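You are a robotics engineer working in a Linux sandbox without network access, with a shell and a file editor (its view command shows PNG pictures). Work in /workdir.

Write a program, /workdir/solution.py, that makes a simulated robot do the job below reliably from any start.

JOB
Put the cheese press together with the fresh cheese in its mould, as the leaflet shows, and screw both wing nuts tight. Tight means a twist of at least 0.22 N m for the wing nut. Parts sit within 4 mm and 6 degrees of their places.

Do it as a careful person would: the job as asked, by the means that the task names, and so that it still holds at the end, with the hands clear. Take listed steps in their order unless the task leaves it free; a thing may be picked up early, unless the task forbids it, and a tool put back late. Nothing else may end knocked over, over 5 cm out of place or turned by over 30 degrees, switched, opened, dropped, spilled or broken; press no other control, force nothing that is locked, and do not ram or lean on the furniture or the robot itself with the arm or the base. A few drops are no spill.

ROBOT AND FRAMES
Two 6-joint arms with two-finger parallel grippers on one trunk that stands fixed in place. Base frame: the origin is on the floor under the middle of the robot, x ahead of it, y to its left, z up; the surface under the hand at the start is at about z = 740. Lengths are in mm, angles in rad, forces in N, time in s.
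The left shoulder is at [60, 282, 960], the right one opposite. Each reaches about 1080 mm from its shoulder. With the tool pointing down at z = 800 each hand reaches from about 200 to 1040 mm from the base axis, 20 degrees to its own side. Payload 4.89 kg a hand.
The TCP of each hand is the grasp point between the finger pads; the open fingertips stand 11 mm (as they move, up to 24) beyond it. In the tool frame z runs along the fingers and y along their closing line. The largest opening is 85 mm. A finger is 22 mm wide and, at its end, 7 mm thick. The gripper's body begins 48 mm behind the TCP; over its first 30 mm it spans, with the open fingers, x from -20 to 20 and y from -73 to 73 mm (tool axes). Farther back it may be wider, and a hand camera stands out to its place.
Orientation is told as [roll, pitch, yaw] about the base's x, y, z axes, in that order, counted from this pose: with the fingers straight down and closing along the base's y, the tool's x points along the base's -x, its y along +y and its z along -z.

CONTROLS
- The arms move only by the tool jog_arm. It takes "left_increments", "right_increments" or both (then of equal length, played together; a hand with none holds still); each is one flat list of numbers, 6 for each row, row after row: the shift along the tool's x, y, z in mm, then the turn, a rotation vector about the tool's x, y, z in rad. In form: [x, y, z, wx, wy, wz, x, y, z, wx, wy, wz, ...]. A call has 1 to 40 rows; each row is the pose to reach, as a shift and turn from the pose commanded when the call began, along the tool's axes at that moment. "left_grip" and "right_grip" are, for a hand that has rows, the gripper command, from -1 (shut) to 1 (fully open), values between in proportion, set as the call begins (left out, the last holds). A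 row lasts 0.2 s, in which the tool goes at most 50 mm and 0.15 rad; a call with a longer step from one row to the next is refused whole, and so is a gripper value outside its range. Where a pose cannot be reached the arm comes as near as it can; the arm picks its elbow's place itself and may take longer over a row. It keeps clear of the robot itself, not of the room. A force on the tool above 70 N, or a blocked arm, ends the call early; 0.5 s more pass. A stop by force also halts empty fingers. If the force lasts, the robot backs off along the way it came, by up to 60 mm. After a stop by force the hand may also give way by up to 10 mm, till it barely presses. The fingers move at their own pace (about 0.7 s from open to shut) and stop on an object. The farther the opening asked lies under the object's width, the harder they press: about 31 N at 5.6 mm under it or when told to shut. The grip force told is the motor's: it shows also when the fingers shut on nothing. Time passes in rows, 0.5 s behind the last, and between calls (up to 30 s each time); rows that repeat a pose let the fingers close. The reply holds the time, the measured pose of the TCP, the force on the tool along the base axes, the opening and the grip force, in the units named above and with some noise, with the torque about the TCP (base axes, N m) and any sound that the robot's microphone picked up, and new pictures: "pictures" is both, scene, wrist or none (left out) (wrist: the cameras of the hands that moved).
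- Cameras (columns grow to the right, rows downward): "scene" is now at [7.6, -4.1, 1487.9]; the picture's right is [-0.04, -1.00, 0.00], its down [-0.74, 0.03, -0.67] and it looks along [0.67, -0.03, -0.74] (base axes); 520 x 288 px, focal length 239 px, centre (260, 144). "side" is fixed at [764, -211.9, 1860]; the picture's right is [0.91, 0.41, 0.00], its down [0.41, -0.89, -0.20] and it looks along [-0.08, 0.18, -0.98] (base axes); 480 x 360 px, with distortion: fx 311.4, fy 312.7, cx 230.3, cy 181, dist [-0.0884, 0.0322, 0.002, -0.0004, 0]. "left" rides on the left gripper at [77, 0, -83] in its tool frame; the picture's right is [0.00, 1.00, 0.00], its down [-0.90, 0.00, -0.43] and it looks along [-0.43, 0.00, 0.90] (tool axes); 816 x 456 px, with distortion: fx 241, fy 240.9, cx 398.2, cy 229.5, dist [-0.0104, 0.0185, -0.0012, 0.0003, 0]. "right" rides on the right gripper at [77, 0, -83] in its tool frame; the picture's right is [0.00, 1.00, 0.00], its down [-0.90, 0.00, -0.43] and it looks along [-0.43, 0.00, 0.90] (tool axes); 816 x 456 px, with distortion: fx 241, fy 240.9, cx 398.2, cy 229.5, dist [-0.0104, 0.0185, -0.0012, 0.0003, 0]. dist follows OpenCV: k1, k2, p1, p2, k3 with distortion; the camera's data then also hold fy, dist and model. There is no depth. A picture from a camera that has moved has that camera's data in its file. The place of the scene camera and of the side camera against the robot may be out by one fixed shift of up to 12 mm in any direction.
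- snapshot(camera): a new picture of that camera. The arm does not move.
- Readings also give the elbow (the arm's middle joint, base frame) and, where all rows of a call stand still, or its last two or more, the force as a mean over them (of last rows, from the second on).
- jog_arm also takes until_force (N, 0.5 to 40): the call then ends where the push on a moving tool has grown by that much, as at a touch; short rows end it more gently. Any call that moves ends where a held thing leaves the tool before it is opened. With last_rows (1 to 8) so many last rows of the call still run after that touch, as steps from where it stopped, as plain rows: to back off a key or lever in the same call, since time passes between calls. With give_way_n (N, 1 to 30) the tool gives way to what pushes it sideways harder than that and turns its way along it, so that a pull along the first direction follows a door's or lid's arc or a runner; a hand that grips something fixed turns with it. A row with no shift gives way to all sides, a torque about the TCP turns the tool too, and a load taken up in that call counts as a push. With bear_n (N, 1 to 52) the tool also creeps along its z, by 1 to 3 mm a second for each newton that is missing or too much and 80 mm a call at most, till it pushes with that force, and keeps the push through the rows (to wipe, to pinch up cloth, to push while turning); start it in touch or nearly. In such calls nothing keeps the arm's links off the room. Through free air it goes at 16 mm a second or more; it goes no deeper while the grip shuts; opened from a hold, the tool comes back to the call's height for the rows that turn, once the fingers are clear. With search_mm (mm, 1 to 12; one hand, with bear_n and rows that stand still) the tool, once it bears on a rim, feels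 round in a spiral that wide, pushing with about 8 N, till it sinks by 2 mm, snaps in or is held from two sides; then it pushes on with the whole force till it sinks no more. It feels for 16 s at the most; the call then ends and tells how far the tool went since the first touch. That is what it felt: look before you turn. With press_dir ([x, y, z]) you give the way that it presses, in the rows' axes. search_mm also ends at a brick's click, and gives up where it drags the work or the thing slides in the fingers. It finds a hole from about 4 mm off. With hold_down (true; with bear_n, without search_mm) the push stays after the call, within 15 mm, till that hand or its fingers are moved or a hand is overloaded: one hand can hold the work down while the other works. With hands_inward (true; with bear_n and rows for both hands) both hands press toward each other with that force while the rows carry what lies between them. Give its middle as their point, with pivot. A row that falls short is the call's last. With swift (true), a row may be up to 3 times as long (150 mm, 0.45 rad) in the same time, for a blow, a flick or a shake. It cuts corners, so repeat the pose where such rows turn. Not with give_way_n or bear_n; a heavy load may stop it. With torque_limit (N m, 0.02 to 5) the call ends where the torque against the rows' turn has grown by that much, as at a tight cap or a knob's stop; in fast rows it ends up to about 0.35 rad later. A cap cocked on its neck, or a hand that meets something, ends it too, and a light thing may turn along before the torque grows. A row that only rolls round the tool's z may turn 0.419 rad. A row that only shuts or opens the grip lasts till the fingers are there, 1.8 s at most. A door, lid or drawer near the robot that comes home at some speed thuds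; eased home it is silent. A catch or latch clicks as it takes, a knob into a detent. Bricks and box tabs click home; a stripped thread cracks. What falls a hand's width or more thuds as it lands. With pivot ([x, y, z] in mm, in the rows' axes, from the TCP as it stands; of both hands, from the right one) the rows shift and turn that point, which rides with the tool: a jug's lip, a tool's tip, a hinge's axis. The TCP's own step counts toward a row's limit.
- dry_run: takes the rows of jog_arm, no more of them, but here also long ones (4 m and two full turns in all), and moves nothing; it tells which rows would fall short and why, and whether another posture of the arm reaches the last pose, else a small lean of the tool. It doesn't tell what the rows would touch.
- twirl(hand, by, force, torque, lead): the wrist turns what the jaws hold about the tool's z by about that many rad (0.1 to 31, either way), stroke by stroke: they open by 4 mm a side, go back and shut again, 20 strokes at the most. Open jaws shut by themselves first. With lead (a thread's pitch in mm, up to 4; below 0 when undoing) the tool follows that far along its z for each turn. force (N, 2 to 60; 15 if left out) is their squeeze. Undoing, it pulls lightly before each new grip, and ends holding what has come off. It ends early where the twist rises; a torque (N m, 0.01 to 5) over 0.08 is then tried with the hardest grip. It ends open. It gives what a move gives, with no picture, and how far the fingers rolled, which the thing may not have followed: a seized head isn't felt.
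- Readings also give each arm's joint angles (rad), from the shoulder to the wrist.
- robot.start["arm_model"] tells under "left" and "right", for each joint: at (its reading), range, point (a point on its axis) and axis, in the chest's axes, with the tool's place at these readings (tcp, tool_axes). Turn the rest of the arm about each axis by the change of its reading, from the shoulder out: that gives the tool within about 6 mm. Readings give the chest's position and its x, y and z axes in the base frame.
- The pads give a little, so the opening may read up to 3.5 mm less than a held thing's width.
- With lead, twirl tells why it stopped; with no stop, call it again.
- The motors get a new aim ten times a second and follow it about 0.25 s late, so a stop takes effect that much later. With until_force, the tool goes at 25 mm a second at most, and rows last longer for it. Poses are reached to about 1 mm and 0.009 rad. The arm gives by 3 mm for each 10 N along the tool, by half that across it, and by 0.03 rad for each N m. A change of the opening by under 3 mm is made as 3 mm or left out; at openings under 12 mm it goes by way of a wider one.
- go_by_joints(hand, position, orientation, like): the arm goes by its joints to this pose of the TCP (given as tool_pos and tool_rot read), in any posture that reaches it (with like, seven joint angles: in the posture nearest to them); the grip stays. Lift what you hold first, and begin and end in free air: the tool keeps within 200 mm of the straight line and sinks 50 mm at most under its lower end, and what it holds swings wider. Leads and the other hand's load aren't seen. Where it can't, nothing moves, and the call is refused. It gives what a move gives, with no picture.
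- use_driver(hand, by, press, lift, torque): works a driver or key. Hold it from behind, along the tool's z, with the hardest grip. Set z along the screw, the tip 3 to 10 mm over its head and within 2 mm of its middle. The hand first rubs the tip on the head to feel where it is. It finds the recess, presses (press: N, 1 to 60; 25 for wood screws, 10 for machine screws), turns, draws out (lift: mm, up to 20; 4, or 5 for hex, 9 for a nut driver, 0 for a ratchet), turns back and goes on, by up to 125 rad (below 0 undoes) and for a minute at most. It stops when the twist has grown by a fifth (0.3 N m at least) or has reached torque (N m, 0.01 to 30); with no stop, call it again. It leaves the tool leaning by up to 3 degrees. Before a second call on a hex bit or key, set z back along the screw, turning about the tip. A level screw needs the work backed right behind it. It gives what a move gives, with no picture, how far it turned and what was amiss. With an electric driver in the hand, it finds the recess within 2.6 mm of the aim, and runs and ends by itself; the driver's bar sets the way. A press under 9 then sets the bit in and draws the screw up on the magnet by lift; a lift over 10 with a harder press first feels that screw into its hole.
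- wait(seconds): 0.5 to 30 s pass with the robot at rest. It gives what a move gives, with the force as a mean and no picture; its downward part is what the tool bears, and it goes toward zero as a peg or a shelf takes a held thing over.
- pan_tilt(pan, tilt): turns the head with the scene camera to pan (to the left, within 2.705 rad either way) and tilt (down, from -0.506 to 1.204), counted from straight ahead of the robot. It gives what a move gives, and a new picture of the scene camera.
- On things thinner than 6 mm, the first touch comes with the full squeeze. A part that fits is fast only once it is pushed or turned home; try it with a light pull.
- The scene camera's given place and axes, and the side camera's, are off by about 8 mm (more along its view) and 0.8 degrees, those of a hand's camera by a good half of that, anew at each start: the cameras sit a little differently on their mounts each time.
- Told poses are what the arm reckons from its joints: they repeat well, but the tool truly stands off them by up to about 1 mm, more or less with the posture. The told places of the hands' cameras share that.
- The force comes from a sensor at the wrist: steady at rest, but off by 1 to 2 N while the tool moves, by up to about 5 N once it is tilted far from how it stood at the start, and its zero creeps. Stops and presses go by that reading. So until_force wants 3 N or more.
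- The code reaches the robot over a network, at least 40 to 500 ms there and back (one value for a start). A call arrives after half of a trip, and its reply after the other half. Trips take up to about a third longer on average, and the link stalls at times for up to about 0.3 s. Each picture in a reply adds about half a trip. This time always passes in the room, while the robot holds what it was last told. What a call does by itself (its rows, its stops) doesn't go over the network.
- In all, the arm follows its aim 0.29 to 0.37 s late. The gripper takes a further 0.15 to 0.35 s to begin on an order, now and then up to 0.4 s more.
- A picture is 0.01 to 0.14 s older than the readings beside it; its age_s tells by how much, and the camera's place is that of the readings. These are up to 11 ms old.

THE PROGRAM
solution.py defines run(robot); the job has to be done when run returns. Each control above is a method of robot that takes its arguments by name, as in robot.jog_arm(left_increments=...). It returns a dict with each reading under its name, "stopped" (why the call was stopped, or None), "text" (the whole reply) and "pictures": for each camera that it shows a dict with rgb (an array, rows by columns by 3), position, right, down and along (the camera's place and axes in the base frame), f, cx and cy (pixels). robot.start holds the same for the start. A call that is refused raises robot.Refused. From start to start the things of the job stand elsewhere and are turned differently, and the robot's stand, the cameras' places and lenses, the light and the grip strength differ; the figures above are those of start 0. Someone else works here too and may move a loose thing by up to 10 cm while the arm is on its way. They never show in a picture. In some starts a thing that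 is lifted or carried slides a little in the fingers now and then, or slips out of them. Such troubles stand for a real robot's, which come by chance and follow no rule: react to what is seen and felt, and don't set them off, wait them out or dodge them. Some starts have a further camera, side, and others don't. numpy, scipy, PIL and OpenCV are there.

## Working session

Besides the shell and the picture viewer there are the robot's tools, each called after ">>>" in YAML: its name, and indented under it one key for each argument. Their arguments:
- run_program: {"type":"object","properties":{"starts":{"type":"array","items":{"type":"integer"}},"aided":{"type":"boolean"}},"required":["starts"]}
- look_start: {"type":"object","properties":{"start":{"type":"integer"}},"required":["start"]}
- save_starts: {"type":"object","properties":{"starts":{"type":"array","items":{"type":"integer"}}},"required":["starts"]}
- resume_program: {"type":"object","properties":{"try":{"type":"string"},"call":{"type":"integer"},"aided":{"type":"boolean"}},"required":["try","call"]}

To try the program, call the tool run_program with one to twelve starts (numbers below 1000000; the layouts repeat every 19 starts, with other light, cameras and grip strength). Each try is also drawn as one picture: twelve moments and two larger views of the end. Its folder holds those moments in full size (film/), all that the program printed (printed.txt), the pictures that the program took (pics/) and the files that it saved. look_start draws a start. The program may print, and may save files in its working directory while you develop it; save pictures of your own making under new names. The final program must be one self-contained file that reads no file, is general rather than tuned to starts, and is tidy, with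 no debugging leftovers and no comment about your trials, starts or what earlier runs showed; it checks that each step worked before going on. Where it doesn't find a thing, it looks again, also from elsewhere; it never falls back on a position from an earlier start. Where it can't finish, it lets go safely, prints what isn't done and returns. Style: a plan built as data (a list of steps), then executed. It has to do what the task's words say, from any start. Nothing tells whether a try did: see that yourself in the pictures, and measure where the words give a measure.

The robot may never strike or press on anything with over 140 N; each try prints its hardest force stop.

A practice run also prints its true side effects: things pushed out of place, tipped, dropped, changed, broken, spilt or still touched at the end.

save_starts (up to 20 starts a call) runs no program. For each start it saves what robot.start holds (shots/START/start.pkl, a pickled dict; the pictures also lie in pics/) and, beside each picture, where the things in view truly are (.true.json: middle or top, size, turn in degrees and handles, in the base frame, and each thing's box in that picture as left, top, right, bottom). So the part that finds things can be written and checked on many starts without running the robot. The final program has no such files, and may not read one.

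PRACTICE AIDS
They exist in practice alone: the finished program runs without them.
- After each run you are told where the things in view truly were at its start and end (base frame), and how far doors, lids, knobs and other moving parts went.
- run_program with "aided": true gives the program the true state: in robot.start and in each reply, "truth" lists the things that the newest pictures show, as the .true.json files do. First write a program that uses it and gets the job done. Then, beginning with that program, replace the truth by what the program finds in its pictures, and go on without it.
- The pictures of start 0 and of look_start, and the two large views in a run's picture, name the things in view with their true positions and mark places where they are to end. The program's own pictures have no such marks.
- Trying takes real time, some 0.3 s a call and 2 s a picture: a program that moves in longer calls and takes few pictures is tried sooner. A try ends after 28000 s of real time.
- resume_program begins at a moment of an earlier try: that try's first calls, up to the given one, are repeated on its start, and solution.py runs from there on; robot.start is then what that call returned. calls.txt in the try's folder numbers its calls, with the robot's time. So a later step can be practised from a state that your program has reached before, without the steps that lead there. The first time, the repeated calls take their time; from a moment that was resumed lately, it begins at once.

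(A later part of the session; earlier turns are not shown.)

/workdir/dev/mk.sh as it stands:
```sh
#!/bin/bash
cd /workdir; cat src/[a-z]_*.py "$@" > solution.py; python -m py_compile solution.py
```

```bash
cd /workdir && dev/mk.sh && md5sum solution.py && cp solution.py v/final_candidate_1.py && sed -n 1,700p solution.py
```

```text
e4292ad6a32ec8f5f0941e964a04c5d0  solution.py
"""Puts the cheese press together round the fresh cheese and screws both wing nuts tight.

Lengths are in mm, angles in rad, forces in N; places are in the robot's base frame unless a name says otherwise.
"""
import copy
import itertools
import math
from dataclasses import dataclass, field, replace
from functools import cached_property

import cv2
import numpy as np
from scipy.optimize import least_squares
from scipy.spatial.transform import Rotation

PI = math.pi
rad = math.radians
UP = np.array([0.0, 0.0, 1.0])
TOOL_DOWN = np.diag([-1.0, 1.0, -1.0])
HANDS = ("left", "right")


class Trouble(Exception):
    """A step did not work out; it may be tried again."""


class Hopeless(Trouble):
    """Trying again would not help."""


# ---------------------------------------------------------------- poses

def vec(*values):
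    return np.array(values, float)


def unit(v):
    return v / np.maximum(np.linalg.norm(v, axis=-1, keepdims=True), 1e-12)


def wrap(angle, period=2 * PI):
    return (angle + period / 2) % period - period / 2


def heading(angle):
    return vec(math.cos(angle), math.sin(angle), 0)


def turn(rotvec):
    return Rotation.from_rotvec(rotvec).as_matrix()


def rotvec(matrix):
    return Rotation.from_matrix(matrix).as_rotvec()


@dataclass(frozen=True)
class Pose:
    """A place p and axes R (the columns); `a @ b` chains poses and `a(points)` carries points along."""
    p: np.ndarray
    R: np.ndarray = field(default_factory=lambda: np.eye(3))

    def __matmul__(self, other):
        return Pose(self.p + self.R @ other.p, self.R @ other.R)

    def __call__(self, points):
        return np.asarray(points, float) @ self.R.T + self.p

    @property
    def inv(self):
        return Pose(-self.R.T @ self.p, self.R.T)

    @property
    def yaw(self):
        return math.atan2(self.R[1, 0], self.R[0, 0])

    @property
    def lean(self):
        return math.acos(np.clip(self.R[2, 2], -1, 1))

    def moved(self, shift):
        return Pose(self.p + shift, self.R)


def flat_pose(x, y, z, yaw=0.0):
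    return Pose(vec(x, y, z), turn(UP * yaw))


def tool_axes(yaw, tilt):
    """Fingers down and the camera looking toward `yaw`; a tilt over 0 leans the hand that way, camera on top."""
    yaw, tilt = np.broadcast_arrays(yaw, tilt)
    return Rotation.from_euler("ZY", np.stack([yaw, tilt], -1)).as_matrix() @ TOOL_DOWN


def tool_pose(q):
    """The pose of a stance q = (x, y, z, yaw, tilt)."""
    return Pose(np.array(q[:3], float), tool_axes(q[3], q[4]))


def stance_of(pose):
    """The stance nearest to a pose whose closing line is about level."""
    yaw = math.atan2(-pose.R[0, 1], pose.R[1, 1])
    return vec(*pose.p, yaw, math.atan2(-pose.R[:, 2] @ heading(yaw), -pose.R[2, 2]))


def raised(q, height):
    return q + vec(0, 0, height, 0, 0)


def subdivide(stances, step, angle):
    """The stances of a polyline, filled in so that no step is longer or turns more than this."""
    stances = np.asarray(stances, float)
    out = [stances[:1]]
    for a, b in zip(stances, stances[1:]):
        n = math.ceil(max(np.linalg.norm((b - a)[:3]) / step, np.linalg.norm((b - a)[3:]) / angle) - 1e-9)
        out.append(np.linspace(a, b, max(n, 1) + 1)[1:])
    return np.vstack(out)


@dataclass(frozen=True)
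class Block:
    """An obstacle: a box whose upright edges may be rounded, up to a cylinder."""
    pose: Pose
    half: np.ndarray
    rounding: float = 0.0

    def distance(self, points):
        q = np.abs(self.pose.inv(points)) - self.half + (self.rounding, self.rounding, 0)
        x, y, z = q[..., 0], q[..., 1], q[..., 2]
        side = np.hypot(np.maximum(x, 0), np.maximum(y, 0)) + np.minimum(np.maximum(x, y), 0) - self.rounding
        return np.hypot(np.maximum(side, 0), np.maximum(z, 0)) + np.minimum(np.maximum(side, z), 0)

    def at(self, pose):
        return replace(self, pose=pose @ self.pose)


def box(xs, ys, zs):
    limits = np.array([xs, ys, zs], float)
    return Block(Pose(limits.mean(1)), np.ptp(limits, axis=1) / 2)


def drum(radius, zs, x=0.0, y=0.0):
    return replace(box((x - radius, x + radius), (y - radius, y + radius), zs), rounding=radius)


def gaps(centres, radii, blocks, far=80.0):
    """How far each ball is from the nearest block, up to `far`."""
    points = centres.reshape(-1, 3)
    radii = np.broadcast_to(radii, centres.shape[:-1]).ravel()
    gap = np.full(len(points), far)
    x, y, z = (np.ascontiguousarray(c) for c in points.T)
    for block in blocks:
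        (cx, cy, cz), (ex, ey, ez) = block.pose.p, np.abs(block.pose.R) @ block.half + far
        near = np.flatnonzero(np.abs(z - cz) < ez + radii)
        near = near[(np.abs(x[near] - cx) < ex + radii[near]) & (np.abs(y[near] - cy) < ey + radii[near])]
        gap[near] = np.minimum(gap[near], block.distance(points[near]) - radii[near])
    return gap.reshape(centres.shape[:-1])


# ---------------------------------------------------------------- the arm's build

SHOULDER = vec(60, -420, 960)  # of the right arm; the left one is its mirror image
UPPER_ARM, FOREARM, WRIST_LINK, SIDESTEP, WRIST_TO_TCP = 425.0, 392.0, 100.0, 134.0, 242.0
JOINT_RANGE = np.array([(-2.9, 2.9), (-1.6, 1.9), (0.3, 2.8), (-1.1, 4.7), (0.45, 2.7), (-2.98, 2.98)])
PALM = 48.0
FULL_OPENING = 85.0


def fingertip(opening):
    """How far the fingertips stand beyond the TCP; their linkage swings them out as they close."""
    return 11 + 0.94 * (math.sqrt(57.15 ** 2 - (opening / 2 - 5) ** 2) - 43.1)


def hand_balls(opening):
    """Balls (x, y, z, radius) that fill the gripper, its camera and the last joint, in the tool frame."""
    tip, pad = fingertip(opening), opening / 2
    finger = []
    for back in (3.5, 9, 15, 22, 29, 36):
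        r = 3.3 + back / 12
        finger += [(x * (11 - r), pad + r, tip - back, r) for x in (-1, 0, 1)]
    knuckle, joint = vec(pad + 8, tip - 45), vec(pad + 23, tip - 51)
    for x in (-11, 11):
        finger += [(x, *(knuckle + s * (vec(13, -77) - knuckle)), 9) for s in (0, 0.3, 0.6)]
    finger += [(x, *joint, 9) for x in (-5, 5)]
    finger += [(0, *(joint + s * (vec(58, -84 + (85 - opening) / 4) - joint)), 14) for s in (0.5, 1)]
    finger += [(0, 18, -68, 20), (0, 40, -80, 18), (-40, 8, -101, 24)]
    middle = [(0, 0, -68, 20), (0, 0, -95, 40), (0, 0, -125, 40), (52, 0, -105, 20), (80, 0, -100, 23)]
    middle += [(0, 0, z, 44) for z in (-160, -200, -240, -268)]
    return np.vstack([finger, np.array(finger) * (1, -1, 1, 1), middle])


def arm_posture(side, stances):
    """For each stance: the six joint angles, and balls (centres, radii) that fill the arm up to the wrist."""
    flip = -1.0 if side == "left" else 1.0
    mirror = vec(1, flip, 1)
    R = tool_axes(stances[:, 3] * flip, stances[:, 4])
    x, z = R[:, :, 0], R[:, :, 2]
    wrist = stances[:, :3] * mirror - WRIST_TO_TCP * z - SHOULDER
    q1 = np.arctan2(wrist[:, 1], wrist[:, 0]) - np.arcsin(SIDESTEP / np.hypot(*wrist.T[:2]).clip(SIDESTEP))
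    out = np.stack([np.cos(q1), np.sin(q1), 0 * q1], -1)
    across = np.cross(UP, out)
    link = unit(np.cross(z, across))
    fore_end = wrist - WRIST_LINK * link - SIDESTEP * across
    ahead, high = (fore_end * out).sum(1), fore_end[:, 2]
    q4 = np.arccos(((ahead ** 2 + high ** 2 - UPPER_ARM ** 2 - FOREARM ** 2) / (2 * UPPER_ARM * FOREARM)).clip(-1, 1))
    q2 = np.arctan2(ahead, high) - np.arctan2(FOREARM * np.sin(q4), UPPER_ARM + FOREARM * np.cos(q4))
    q5 = q2 + q4 + np.arctan2(link[:, 2], (link * out).sum(1))
    q6 = np.arccos((z * across).sum(1).clip(-1, 1))
    q7 = np.arctan2((x * np.cross(link, z)).sum(1), -(x * link).sum(1))
    elbow = UPPER_ARM * (out * np.sin(q2)[:, None] + UP * np.cos(q2)[:, None])
    balls = [(wrist - d * link, 44) for d in (50, 95, 128)]
    balls += [(fore_end + d * across, 46) for d in (-22, 20, 60, 100)]
    balls += [(elbow + s * (fore_end - elbow) + 7 * across, 44) for s in np.linspace(0.1, 0.9, 9)]
    balls += [(elbow + d * across, 64) for d in (0, 70, 145)]
    balls += [(s * elbow + 138 * across, 58) for s in (0.25, 0.45, 0.65, 0.85)]
    centres = (np.stack([c for c, _ in balls], 1) + SHOULDER) * mirror
    return np.stack([q1, q2, q4, q5, q6, q7], -1), centres, np.array([r for _, r in balls], float)


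def within_reach(joints):
    return ((joints > JOINT_RANGE[:, 0]) & (joints < JOINT_RANGE[:, 1])).all(-1)


def wound(side, q):
    """The same stance, with its yaw counted so that the last joint gets there within its range."""
    joints = arm_posture(side, q[None])[0][0]
    near = (joints[0] - joints[5]) * (-1 if side == "left" else 1)
    return vec(*q[:3], near + wrap(q[3] - near), q[4])


# ---------------------------------------------------------------- the parts, each with its origin under its middle

class Solid:
    """A convex prism or cone stump: the outline `low` at the bottom and `high` at the top, anticlockwise."""

    def __init__(self, low, high, smooth=False):
        self.corners = np.vstack([low, high])
        next_low, next_high = np.roll(low, -1, 0), np.roll(high, -1, 0)
        sides = unit(np.cross(next_low - low, high - low))
        top = np.tile(unit(np.cross(high[1] - high[0], high[2] - high[1])), (len(low), 1))
        self.normals = np.vstack([sides, top[:1], -top[:1]])
        self.offsets = (self.normals * np.vstack([low, high[:1], low[:1]])).sum(1)
        self.starts, self.ends = np.vstack([low, high, low]), np.vstack([next_low, next_high, high])
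        self.face_a, self.face_b = np.vstack([sides] * 3), np.vstack([-top, top, np.roll(sides, 1, 0)])
        self.sharp = np.repeat([True, True, not smooth], len(low))

    def hides(self, points, eye):
        """Which of the points lie behind or inside this solid, seen from the eye."""
        depth = self.offsets - points @ self.normals.T - 0.3
        rate = (eye - points) @ self.normals.T
        cross = depth / np.where(np.abs(rate) < 1e-9, 1e-9, rate)
        return np.where(rate < 0, cross, 0).max(1, initial=0) < np.where(rate < 0, 1, cross).min(1, initial=1)


def circle(radius, z, x=0.0):
    angles = np.linspace(0, 2 * PI, int(np.clip(12 + radius, 16, 44)), endpoint=False)
    return np.stack([x + radius * np.cos(angles), radius * np.sin(angles), z + 0 * angles], -1)


def rectangle(half_x, half_y, z):
    return np.array([(half_x, -half_y, z), (half_x, half_y, z), (-half_x, half_y, z), (-half_x, -half_y, z)], float)


def rounded_square(half, corner, z):
    return np.array([(half - corner) * math.sqrt(2) * heading(PI / 4 + k * PI / 2) + corner * heading((k + s) * PI / 2) + UP * z
                     for k in range(4) for s in (0, 1 / 3, 2 / 3, 1)])


def cylinder(radius, z0, z1, x=0.0, top_radius=None):
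    low = circle(radius, z0)
    high = low * ((top_radius or radius) / radius) * (1, 1, 0) + UP * z1
    return Solid(low + (x, 0, 0), high + (x, 0, 0), smooth=True)


def slab(half_x, half_y, z0, z1):
    return Solid(rectangle(half_x, half_y, z0), rectangle(half_x, half_y, z1))


def wing(side):
    outline = np.array([(0, 8, 1), (0, 8, 14), (0, 12, 24), (0, 19.5, 24), (0, 21.5, 22), (0, 21.5, 8.3)])
    return Solid(*((outline + (x, 0, 0)) * (side, side, 1) for x in (2, -2)))


@dataclass(eq=False)
class Kind:
    name: str
    half: tuple          # half length, half width
    height: float
    colour: tuple        # its red and blue hue (see View.hues), their spreads, its least and most light
    symmetry: float = 0  # the turn about its axis after which it looks the same; 0 for round things
    solids: list = None
    marks: list = ()     # closed outlines on its upper faces, such as holes
    blocks: list = None  # the room it takes up
    bore: float = 0      # the radius of an opening that one can look into

    def __post_init__(self):
        (a, b), h = self.half, self.height
        self.solids = self.solids or [slab(a, b, 0, h) if self.symmetry else cylinder(a, 0, h)]
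        self.blocks = self.blocks or [box((-a, a), (-b, b), (0, h)) if self.symmetry else drum(a, (0, h))]
        self.middle = UP * h / 2
        self.radius = math.hypot(a, b) if self.symmetry else a
        self.extent = max(np.linalg.norm(solid.corners - self.middle, axis=1).max() for solid in self.solids)

    def hides(self, points, eye):
        hidden = np.any([solid.hides(points, eye) for solid in self.solids], 0)
        if self.bore and eye[2] > self.height:
            at_top = points + (eye - points) * (self.height - points[:, 2:]) / np.maximum(eye[2] - points[:, 2:], 1)
            hidden &= np.maximum(np.hypot(*points.T[:2]), np.hypot(*at_top.T[:2]) + 1) > self.bore
        return hidden

    def resting(self, pitch, under=0.0):
        """Its pose when it rests pitched by so much, its middle over the origin."""
        R = turn((0, pitch, 0))
        low = min(((solid.corners - self.middle) @ R[2]).min() for solid in self.solids) if pitch else -self.height / 2
        return Pose(UP * (under - low) - R @ self.middle, R)

    def balls(self):
        """Balls (x, y, z, radius) round the part, for carrying it clear of other things."""
        (a, b), h = self.half, self.height
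        r = min(a, b, h / 2, 12)
        spread = [np.linspace(-(s - r), s - r, math.ceil(2 * (s - r) / r) + 1) for s in (a, b, h / 2)]
        points = np.array(list(itertools.product(*spread)))
        if not self.symmetry:
            points[:, :2] *= np.minimum(1, (a - r + 1e-6) / (np.hypot(*points.T[:2]) + 1e-6))[:, None]
        return np.c_[points + self.middle, np.full(len(points), r * 1.2)]


DECK = 31.0  # the height of the base's top
RODS, ROD_TOP = (-85.0, 85.0), 237.0
THREAD_TOP, PITCH = 222.0, 1.25  # over the thread the rods end in a plain tip

WOOD = (0.32, -0.49, 0.13, 0.2, 4.2, 5.3)
WHITE = (0.0, 0.0, 0.08, 0.08, 4.2, 6.0)
STEEL = (-0.01, 0.04, 0.09, 0.1, 4.0, 6.0)

BASE = Kind("press base", (110, 75), 28, WOOD, PI, blocks=[box((-110, 110), (-75, 75), (0, 39))])
SHAFTS = Kind("rods", (89, 4), ROD_TOP, STEEL, PI, solids=[cylinder(5.5, 28, 214, x) for x in RODS],
              blocks=[drum(4, (0, ROD_TOP), x) for x in RODS])
ROD_ENDS = replace(SHAFTS, name="rod ends", solids=[cylinder(4, 208, ROD_TOP - 0.5, x) for x in RODS])
TRAY = Kind("whey tray", (55.5, 55.5), 20, STEEL, PI / 2,  # its walls mirror what is round them, so only its rim counts
            solids=[Solid(*(rounded_square(54.8, 9, z) for z in (18.2, 18.8)), smooth=True)], bore=52)
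STRAINER = Kind("strainer", (38.5, 38.5), 18, (0.22, -1.05, 0.16, 0.4, 4.0, 5.5),
                solids=[cylinder(38.4, 0, 17.3)], marks=[circle(34.6, 17.3)])
MOULD = Kind("mould", (34, 34), 64, (0.0, 0.0, 0.1, 0.12, 3.0, 6.0),
             solids=[cylinder(34, 0, 63.3)], marks=[circle(30.8, 63.3)], bore=30.8)
CHEESE = Kind("cheese", (28.5, 28.5), 42, (0.025, -0.09, 0.07, 0.09, 4.5, 6.0), solids=[cylinder(28, 0, 41)])
FOLLOWER = Kind("follower", (30, 30), 34, (-0.53, -0.36, 0.22, 0.24, 3.7, 5.2),
                solids=[cylinder(29.8, 0, 9.5), cylinder(8.8, 9.5, 33)], blocks=[drum(30, (0, 10)), drum(9, (0, 34))])
< truncated lines 350-420 >
... in self.lost):
            blocks += [ON_THE_RODS.at(base.pose) for base in self.every(BASE)]
        return blocks + blocks_of(self.besides(*without))

    def every(self, *kinds):
        return [thing for thing in self.things if thing.kind in kinds]

    def besides(self, *things):
        return [thing for thing in self.things if thing not in things]

    def the(self, kind):
        return self.every(kind)[0]

    def under(self, pose, kind):
        """What a part with this pose stands on or in, and the fingers may therefore come near to."""
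        centre = pose(kind.middle)
        fixed = [thing for thing in self.besides(*self.every(SHAFTS, ROD_ENDS)) if thing.fitted or thing.kind is BOARD]
        return [thing for thing in fixed for block in thing.blocks()[:1] if thing.pose.p[2] < centre[2]
                and block.distance(vec(*centre[:2], block.pose.p[2])) < 0.6 * min(kind.half)]

    def place(self, thing, pose):
        """Gives the thing a new pose; the base takes along all that has been fitted to it."""
        if thing.kind is BASE:
            change = flat_pose(*pose.p, pose.yaw) @ flat_pose(*thing.pose.p, thing.pose.yaw).inv
            for part in self.things:
                part.pose = change @ part.pose if part.fitted else part.pose
        else:
            thing.pose = pose


# ---------------------------------------------------------------- pictures and cameras

def told_pose(picture):
    """The camera's pose as the robot tells it: x to the picture's right, y down, z ahead."""
    u, _, v = np.linalg.svd(np.array([picture["right"], picture["down"], picture["along"]], float).T)
    return Pose(vec(*picture["position"]), u @ v)


def plan_grid(half, cell):
    """Points of the xy plane round the origin: rows along x, columns along y."""
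    xs, ys = (np.arange(-int(h / cell), int(h / cell) + 1) * cell for h in half)
    return np.stack(np.meshgrid(xs, ys, 0.0, indexing="ij"), -1)[:, :, 0]


class View:
    """A picture with the lens and the pose it was taken from."""

    def __init__(self, picture, camera=None, opening=None):
        self.rgb = np.ascontiguousarray(picture["rgb"], np.uint8)
        self.focal = vec(picture["f"], picture.get("fy", picture["f"]))
        self.centre = vec(picture["cx"], picture["cy"])
        self.dist = vec(*picture.get("dist", [0] * 5))
        self.told = told_pose(picture)
        self.picture, self.camera, self.opening = picture, camera, opening
        self.load = None  # the thing in the fingers

    @property
    def pose(self):
        return self.told @ self.camera.correction if self.camera else self.told

    @property
    def tool(self):
        return self.told @ self.camera.mount.inv

    def in_tool_frame(self):
        """The same picture as if the tool stood at the origin."""
        view = copy.copy(self)
        view.told = self.camera.mount
        return view

    def project(self, points):
        """Pixels of points in the base frame; points that the lens can't see land far outside."""
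        local = self.pose.inv(points)
        x, y = (local[..., i] / np.maximum(local[..., 2], 1) for i in (0, 1))
        k1, k2, p1, p2, k3 = self.dist
        r2 = np.minimum(x * x + y * y, 5)
        scale = 1 + r2 * (k1 + r2 * (k2 + r2 * k3))
        x, y = x * scale + 2 * p1 * x * y + p2 * (r2 + 2 * x * x), y * scale + 2 * p2 * x * y + p1 * (r2 + 2 * y * y)
        return np.where(local[..., 2:] > 1, np.stack([x, y], -1) * self.focal + self.centre, -1e4).clip(-1e4, 1e4)

    def sight_lines(self, pixels):
        """Unit rays through these pixels, in the camera's own frame."""
        matrix = np.vstack([np.c_[np.diag(self.focal), self.centre], UP])
        flat = cv2.undistortPointsIter(np.reshape(pixels, (-1, 1, 2)).astype(float), matrix, self.dist, None, None, (3, 30, 1e-6))
        return unit(np.c_[flat[:, 0], np.ones(len(flat))])

    def balanced(self):
        return cv2.GaussianBlur((self.rgb * self.camera.gains).astype(np.float32), (0, 0), 0.6)

    @cached_property
    def hues(self):
        """For each pixel the logarithms of red to green, of blue to green, and of green."""
        r, g, b = cv2.split(np.log(self.balanced() + 4))
        return cv2.merge([r - g, b - g, g])

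    @cached_property
    def slopes(self):
        """The products of the colour gradient's parts: xx, xy, yy."""
        x, y = (cv2.Scharr(self.balanced(), cv2.CV_32F, *d, scale=1 / 32) for d in ((1, 0), (0, 1)))
        return cv2.merge([(x * x).mean(2), (x * y).mean(2), (y * y).mean(2)])

    @cached_property
    def gaps_closed(self):
        """The same view with thin dark lines filled in, so that the coils of a spring make one shape."""
        view = View(self.picture, self.camera, self.opening)
        view.rgb = cv2.morphologyEx(self.rgb, cv2.MORPH_CLOSE, cv2.getStructuringElement(cv2.MORPH_ELLIPSE, (5, 5)))
        return view

    @cached_property
    def unhidden(self):
        return self.open_area()

    def fill(self, mask, points, value):
        """Paints the outline round these points into the mask."""
        points = points[self.pose.inv(points)[:, 2] > 10]
        if len(points) > 2:
            hull = cv2.convexHull(self.project(points).astype(np.float32))
            cv2.fillConvexPoly(mask, np.round(hull * 8).astype(np.int32), value, shift=3)

    def open_area(self, border=2):
        """A mask of the pixels that the hand itself does not cover."""
        mask = np.ones(self.rgb.shape[:2], np.uint8)
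        if self.camera:
            for corners in hand_outlines(self.opening):
                self.fill(mask, self.tool(corners), 0)
        return cv2.erode(mask, np.ones((2 * border + 1,) * 2, np.uint8), borderValue=0)

    def plan_view(self, image, frame, half, cell):
        """The image as seen from above on the xy plane of `frame`: rows along x, columns along y."""
        return cv2.remap(image, self.project(frame(plan_grid(half, cell))).astype(np.float32), None, cv2.INTER_LINEAR)


def hand_outlines(opening):
    """The corners of convex pieces that cover the gripper as its camera sees it, in the tool frame."""
    tip, pad = fingertip(opening), opening / 2
    pieces = [(11, [(pad, tip), (pad + 7, tip), (pad + 13, tip - 38), (pad, tip - 38)]),
              (14, [(pad, tip - 38), (pad + 13, tip - 38), (pad + 32, tip - 47), (pad + 32, tip - 57), (pad, tip - 51)]),
              (20, [(pad + 1, tip - 40), (pad + 14, tip - 41), (30, -75), (5, -75)]),
              (14, [(pad + 32, tip - 49), (72, -85), (45, -85), (pad + 16, tip - 52)])]
    fingers = [np.array([(x, y * side, z) for x in (-half, half) for y, z in outline])
               for half, outline in pieces for side in (-1, 1)]
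    return fingers + [np.vstack([rectangle(20, 30, -PALM), circle(37, -72)])]


class HandCamera:
    """A hand's camera. It never sits exactly where the robot tells, so its true place is worked out from its pictures."""

    def __init__(self, picture, tool):
        self.mount = tool.inv @ told_pose(picture)
        self.correction = Pose(vec(0, 0, 0))
        self.gains = np.ones(3)

    def view(self, picture, opening):
        return View(picture, self, opening)

    def balance(self, views, table):
        """Sets the colour gains that give the mat and its frame their known colours."""
        above = np.array([view.plan_view(view.rgb, table, TABLE_HALF, 5.0) for view in views], float)
        inner = np.zeros(above.shape[1:3], bool)
        inner[7:-7, 7:-7] = True
        red, blue = above[..., 0], above[..., 2]
        mat, frame = above[inner & (blue > 1.2 * red) & (blue > 35)], above[~inner & (red > 1.7 * blue)]
        self.gains = (MAT_COLOUR + FRAME_COLOUR) / (np.median(mat, 0) + np.median(frame, 0))

    def calibrate(self, views):
        """Shifts and turns the camera on its mount till the sight lines to the same spots in different views meet."""
        sift = cv2.SIFT_create(nfeatures=1500, contrastThreshold=0.012, enable_precise_upscale=True)
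        spots = []
        for view in views:
            keys, looks = sift.detectAndCompute(cv2.cvtColor(view.rgb, cv2.COLOR_RGB2GRAY), view.open_area(22))
            spots.append((view.sight_lines([key.pt for key in keys]), looks))
        pairs = []
        for i, j in itertools.combinations(range(len(views)), 2):
            for best, second in cv2.BFMatcher().knnMatch(spots[i][1], spots[j][1], k=2):
                if best.distance < 0.72 * second.distance:
                    pairs.append((i, j, *spots[i][0][best.queryIdx], *spots[j][0][best.trainIdx]))
        pairs = np.reshape(pairs, (-1, 8))
        places, axes = np.array([v.told.p for v in views]), np.array([v.told.R for v in views])

        def misses(x, pairs):
            i, j = pairs[:, :2].astype(int).T
            eyes, turned = places + axes @ x[:3], axes @ turn(x[3:] / 1000)
            a, b = np.einsum("nij,nj->ni", turned[i], pairs[:, 2:5]), np.einsum("nij,nj->ni", turned[j], pairs[:, 5:])
            between, normal = eyes[j] - eyes[i], np.cross(a, b)
            size = np.linalg.norm(normal, axis=1) + 1e-9
            ranges = np.array([(np.cross(between, ray) * normal).sum(1) / size ** 2 for ray in (b, a)])
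            return (normal * between).sum(1) / size / np.hypot(*ranges) * views[0].focal[0], ranges.min(0)

        x = np.zeros(6)
        for limit, scale in ((14, 3), (4, 0.8), (1.5, 0.3)):
            miss, distance = misses(x, pairs)
            good = pairs[(np.abs(miss) < limit) & (distance > 70) & (distance < 1500)]
            if len(good) < 100:
                return False
            x = least_squares(lambda x: np.r_[misses(x, good)[0], x / 50], x, loss="cauchy", f_scale=scale).x
        self.correction = Pose(x[:3], turn(x[3:] / 1000))
        return True


def find_table(views):
    """Roughly where the middle of the blue mat lies, from its border with the wooden frame; None if not in view."""
    cell, half = 5.0, (480, 850)
    x, y, _ = np.moveaxis(plan_grid(TABLE_HALF, cell), -1, 0)
    outside = np.maximum(np.abs(x) - MAT_HALF[0], np.abs(y) - MAT_HALF[1])
    mat, frame = (-20 < outside) & (outside < 0), (0 < outside) & (outside < 20)
    border = (mat / mat.sum() - frame / frame.sum()).astype(np.float32)
    blueness = [np.log((v.rgb[..., 2] + 8.0) / (v.rgb[..., 0] + 8.0)).clip(-0.8, 0.6).astype(np.float32) for v in views]
    best = (0.2, None)
    for yaw in np.radians(np.arange(-15, 15.5)):
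        guess = flat_pose(650, -50, TABLE_Z, yaw)
        above = sum(view.plan_view(image, guess, half, cell) for view, image in zip(views, blueness))
        _, score, _, (j, i) = cv2.minMaxLoc(cv2.matchTemplate(above, border, cv2.TM_CCORR))
        if score > best[0]:
            best = (score, guess @ Pose(vec(i * cell - half[0] - x[0, 0], j * cell - half[1] - y[0, 0], 0)))
    return best[1]


# ---------------------------------------------------------------- fitting a part's shape to pictures

def sample(image, pixels):
    """The image's values at these pixels; 0 outside it."""
    flat = np.asarray(pixels, np.float32).reshape(-1, 2)
    padded = np.resize(flat, (len(flat) // 1000 + 1, 1000, 2))
    values = cv2.remap(image, padded, None, cv2.INTER_LINEAR).reshape(-1, *image.shape[2:])
    return values[:len(flat)].reshape(*pixels.shape[:-1], *image.shape[2:])


def likeness(kind, hues):
    """From 0 to 1: how well these hues (see View.hues) suit the kind's colour."""
    red, blue, red_spread, blue_spread, darkest, brightest = kind.colour
    light = np.minimum(hues[..., 2] - darkest, brightest - hues[..., 2])
    off = ((hues[..., 0] - red) / red_spread) ** 2 + ((hues[..., 1] - blue) / blue_spread) ** 2
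    return (1 / (1 + off * off) * (light / 0.25 + 1).clip(0, 1)).astype(np.float32)


class Outline:
    """Points along the edges of a thing that a view should show, with the way across each edge in the picture."""

    def __init__(self, thing, view, others=(), spacing=2.5):
        kind, pose = thing.kind, thing.pose
        self.view, self.image, eye = view, view.gaps_closed if kind is SPRING else view, pose.inv(view.pose.p)
        edges = [(m, np.roll(m, -1, 0), np.zeros(len(m))) for m in kind.marks if eye[2] > m[0, 2]]
        for solid in kind.solids:
            a, b = (((eye - solid.starts) * face).sum(1) > 0 for face in (solid.face_a, solid.face_b))
            shown = (a != b) | (a & solid.sharp)
            outward = np.sign(np.cross(solid.starts - eye, solid.ends - eye) @ (eye - solid.corners.mean(0)))
            edges.append((solid.starts[shown], solid.ends[shown], (outward * (a != b))[shown]))
        starts, ends, outward = (np.concatenate(column) for column in zip(*edges))
        lengths = np.linalg.norm(np.cross(unit(starts - eye), unit(ends - eye)), axis=1) * view.focal[0] + 1e-6
        along = np.interp(np.arange(spacing / 2, lengths.sum(), spacing), np.r_[0, lengths.cumsum()], np.arange(len(lengths) + 1))
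        edge = along.astype(int)
        points = starts[edge] + (ends - starts)[edge] * (along - edge)[:, None]
        shown = ~np.any([solid.hides(points, eye) for solid in kind.solids], 0)
        self.expected = int(shown.sum())
        pixels = view.project(pose(points))
        shown &= sample(view.unhidden, pixels) > 0
        for other in (*others, view.load):
            if other and other.may_hide(thing, view.pose.p):
                shown[shown] = ~other.kind.hides(other.pose.inv(pose(points[shown])), other.pose.inv(view.pose.p))
        edge, self.points, self.pixels = edge[shown], pose(points[shown]), pixels[shown]
        way = unit(view.project(self.points + unit(ends - starts)[edge] @ pose.R.T) - self.pixels)
        self.rim = outward[edge] != 0
        if len(kind.solids) > 1:  # where one piece stands before another, the edge is not part of the rim
            beyond = points[shown] + 60 * unit(points[shown] - eye)
            self.rim &= ~np.any([solid.hides(beyond, eye) for solid in kind.solids], 0)
        self.across = way[:, ::-1] * (1, -1) * np.where(outward[edge] < 0, 1, -1)[:, None]

    def shifts(self, frame):
        """How far the pixels move for each mm along and each rad about the frame's axes: (points, 2, 6)."""
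        steps = [axis for axis in frame.R.T] + [np.cross(axis, self.points - frame.p) for axis in frame.R.T]
        return np.stack([(self.view.project(self.points + 0.01 * step) - self.pixels) * 100 for step in steps], -1)

    def contrast(self, pixels):
        """The colour gradient across the edges, and along them, at pixels of shape (..., points, 2)."""
        xx, xy, yy = np.moveaxis(sample(self.image.slopes, pixels), -1, 0)
        x, y = self.across.T
        across = (x * x * xx + 2 * x * y * xy + y * y * yy).clip(0)
        return np.sqrt(across), np.sqrt((xx + yy - across).clip(0))

    def evidence(self, kind, pixels):
        """For each point how much it looks like an edge, and how well the colours inside and outside of it suit."""
        across, along = self.contrast(pixels)
```

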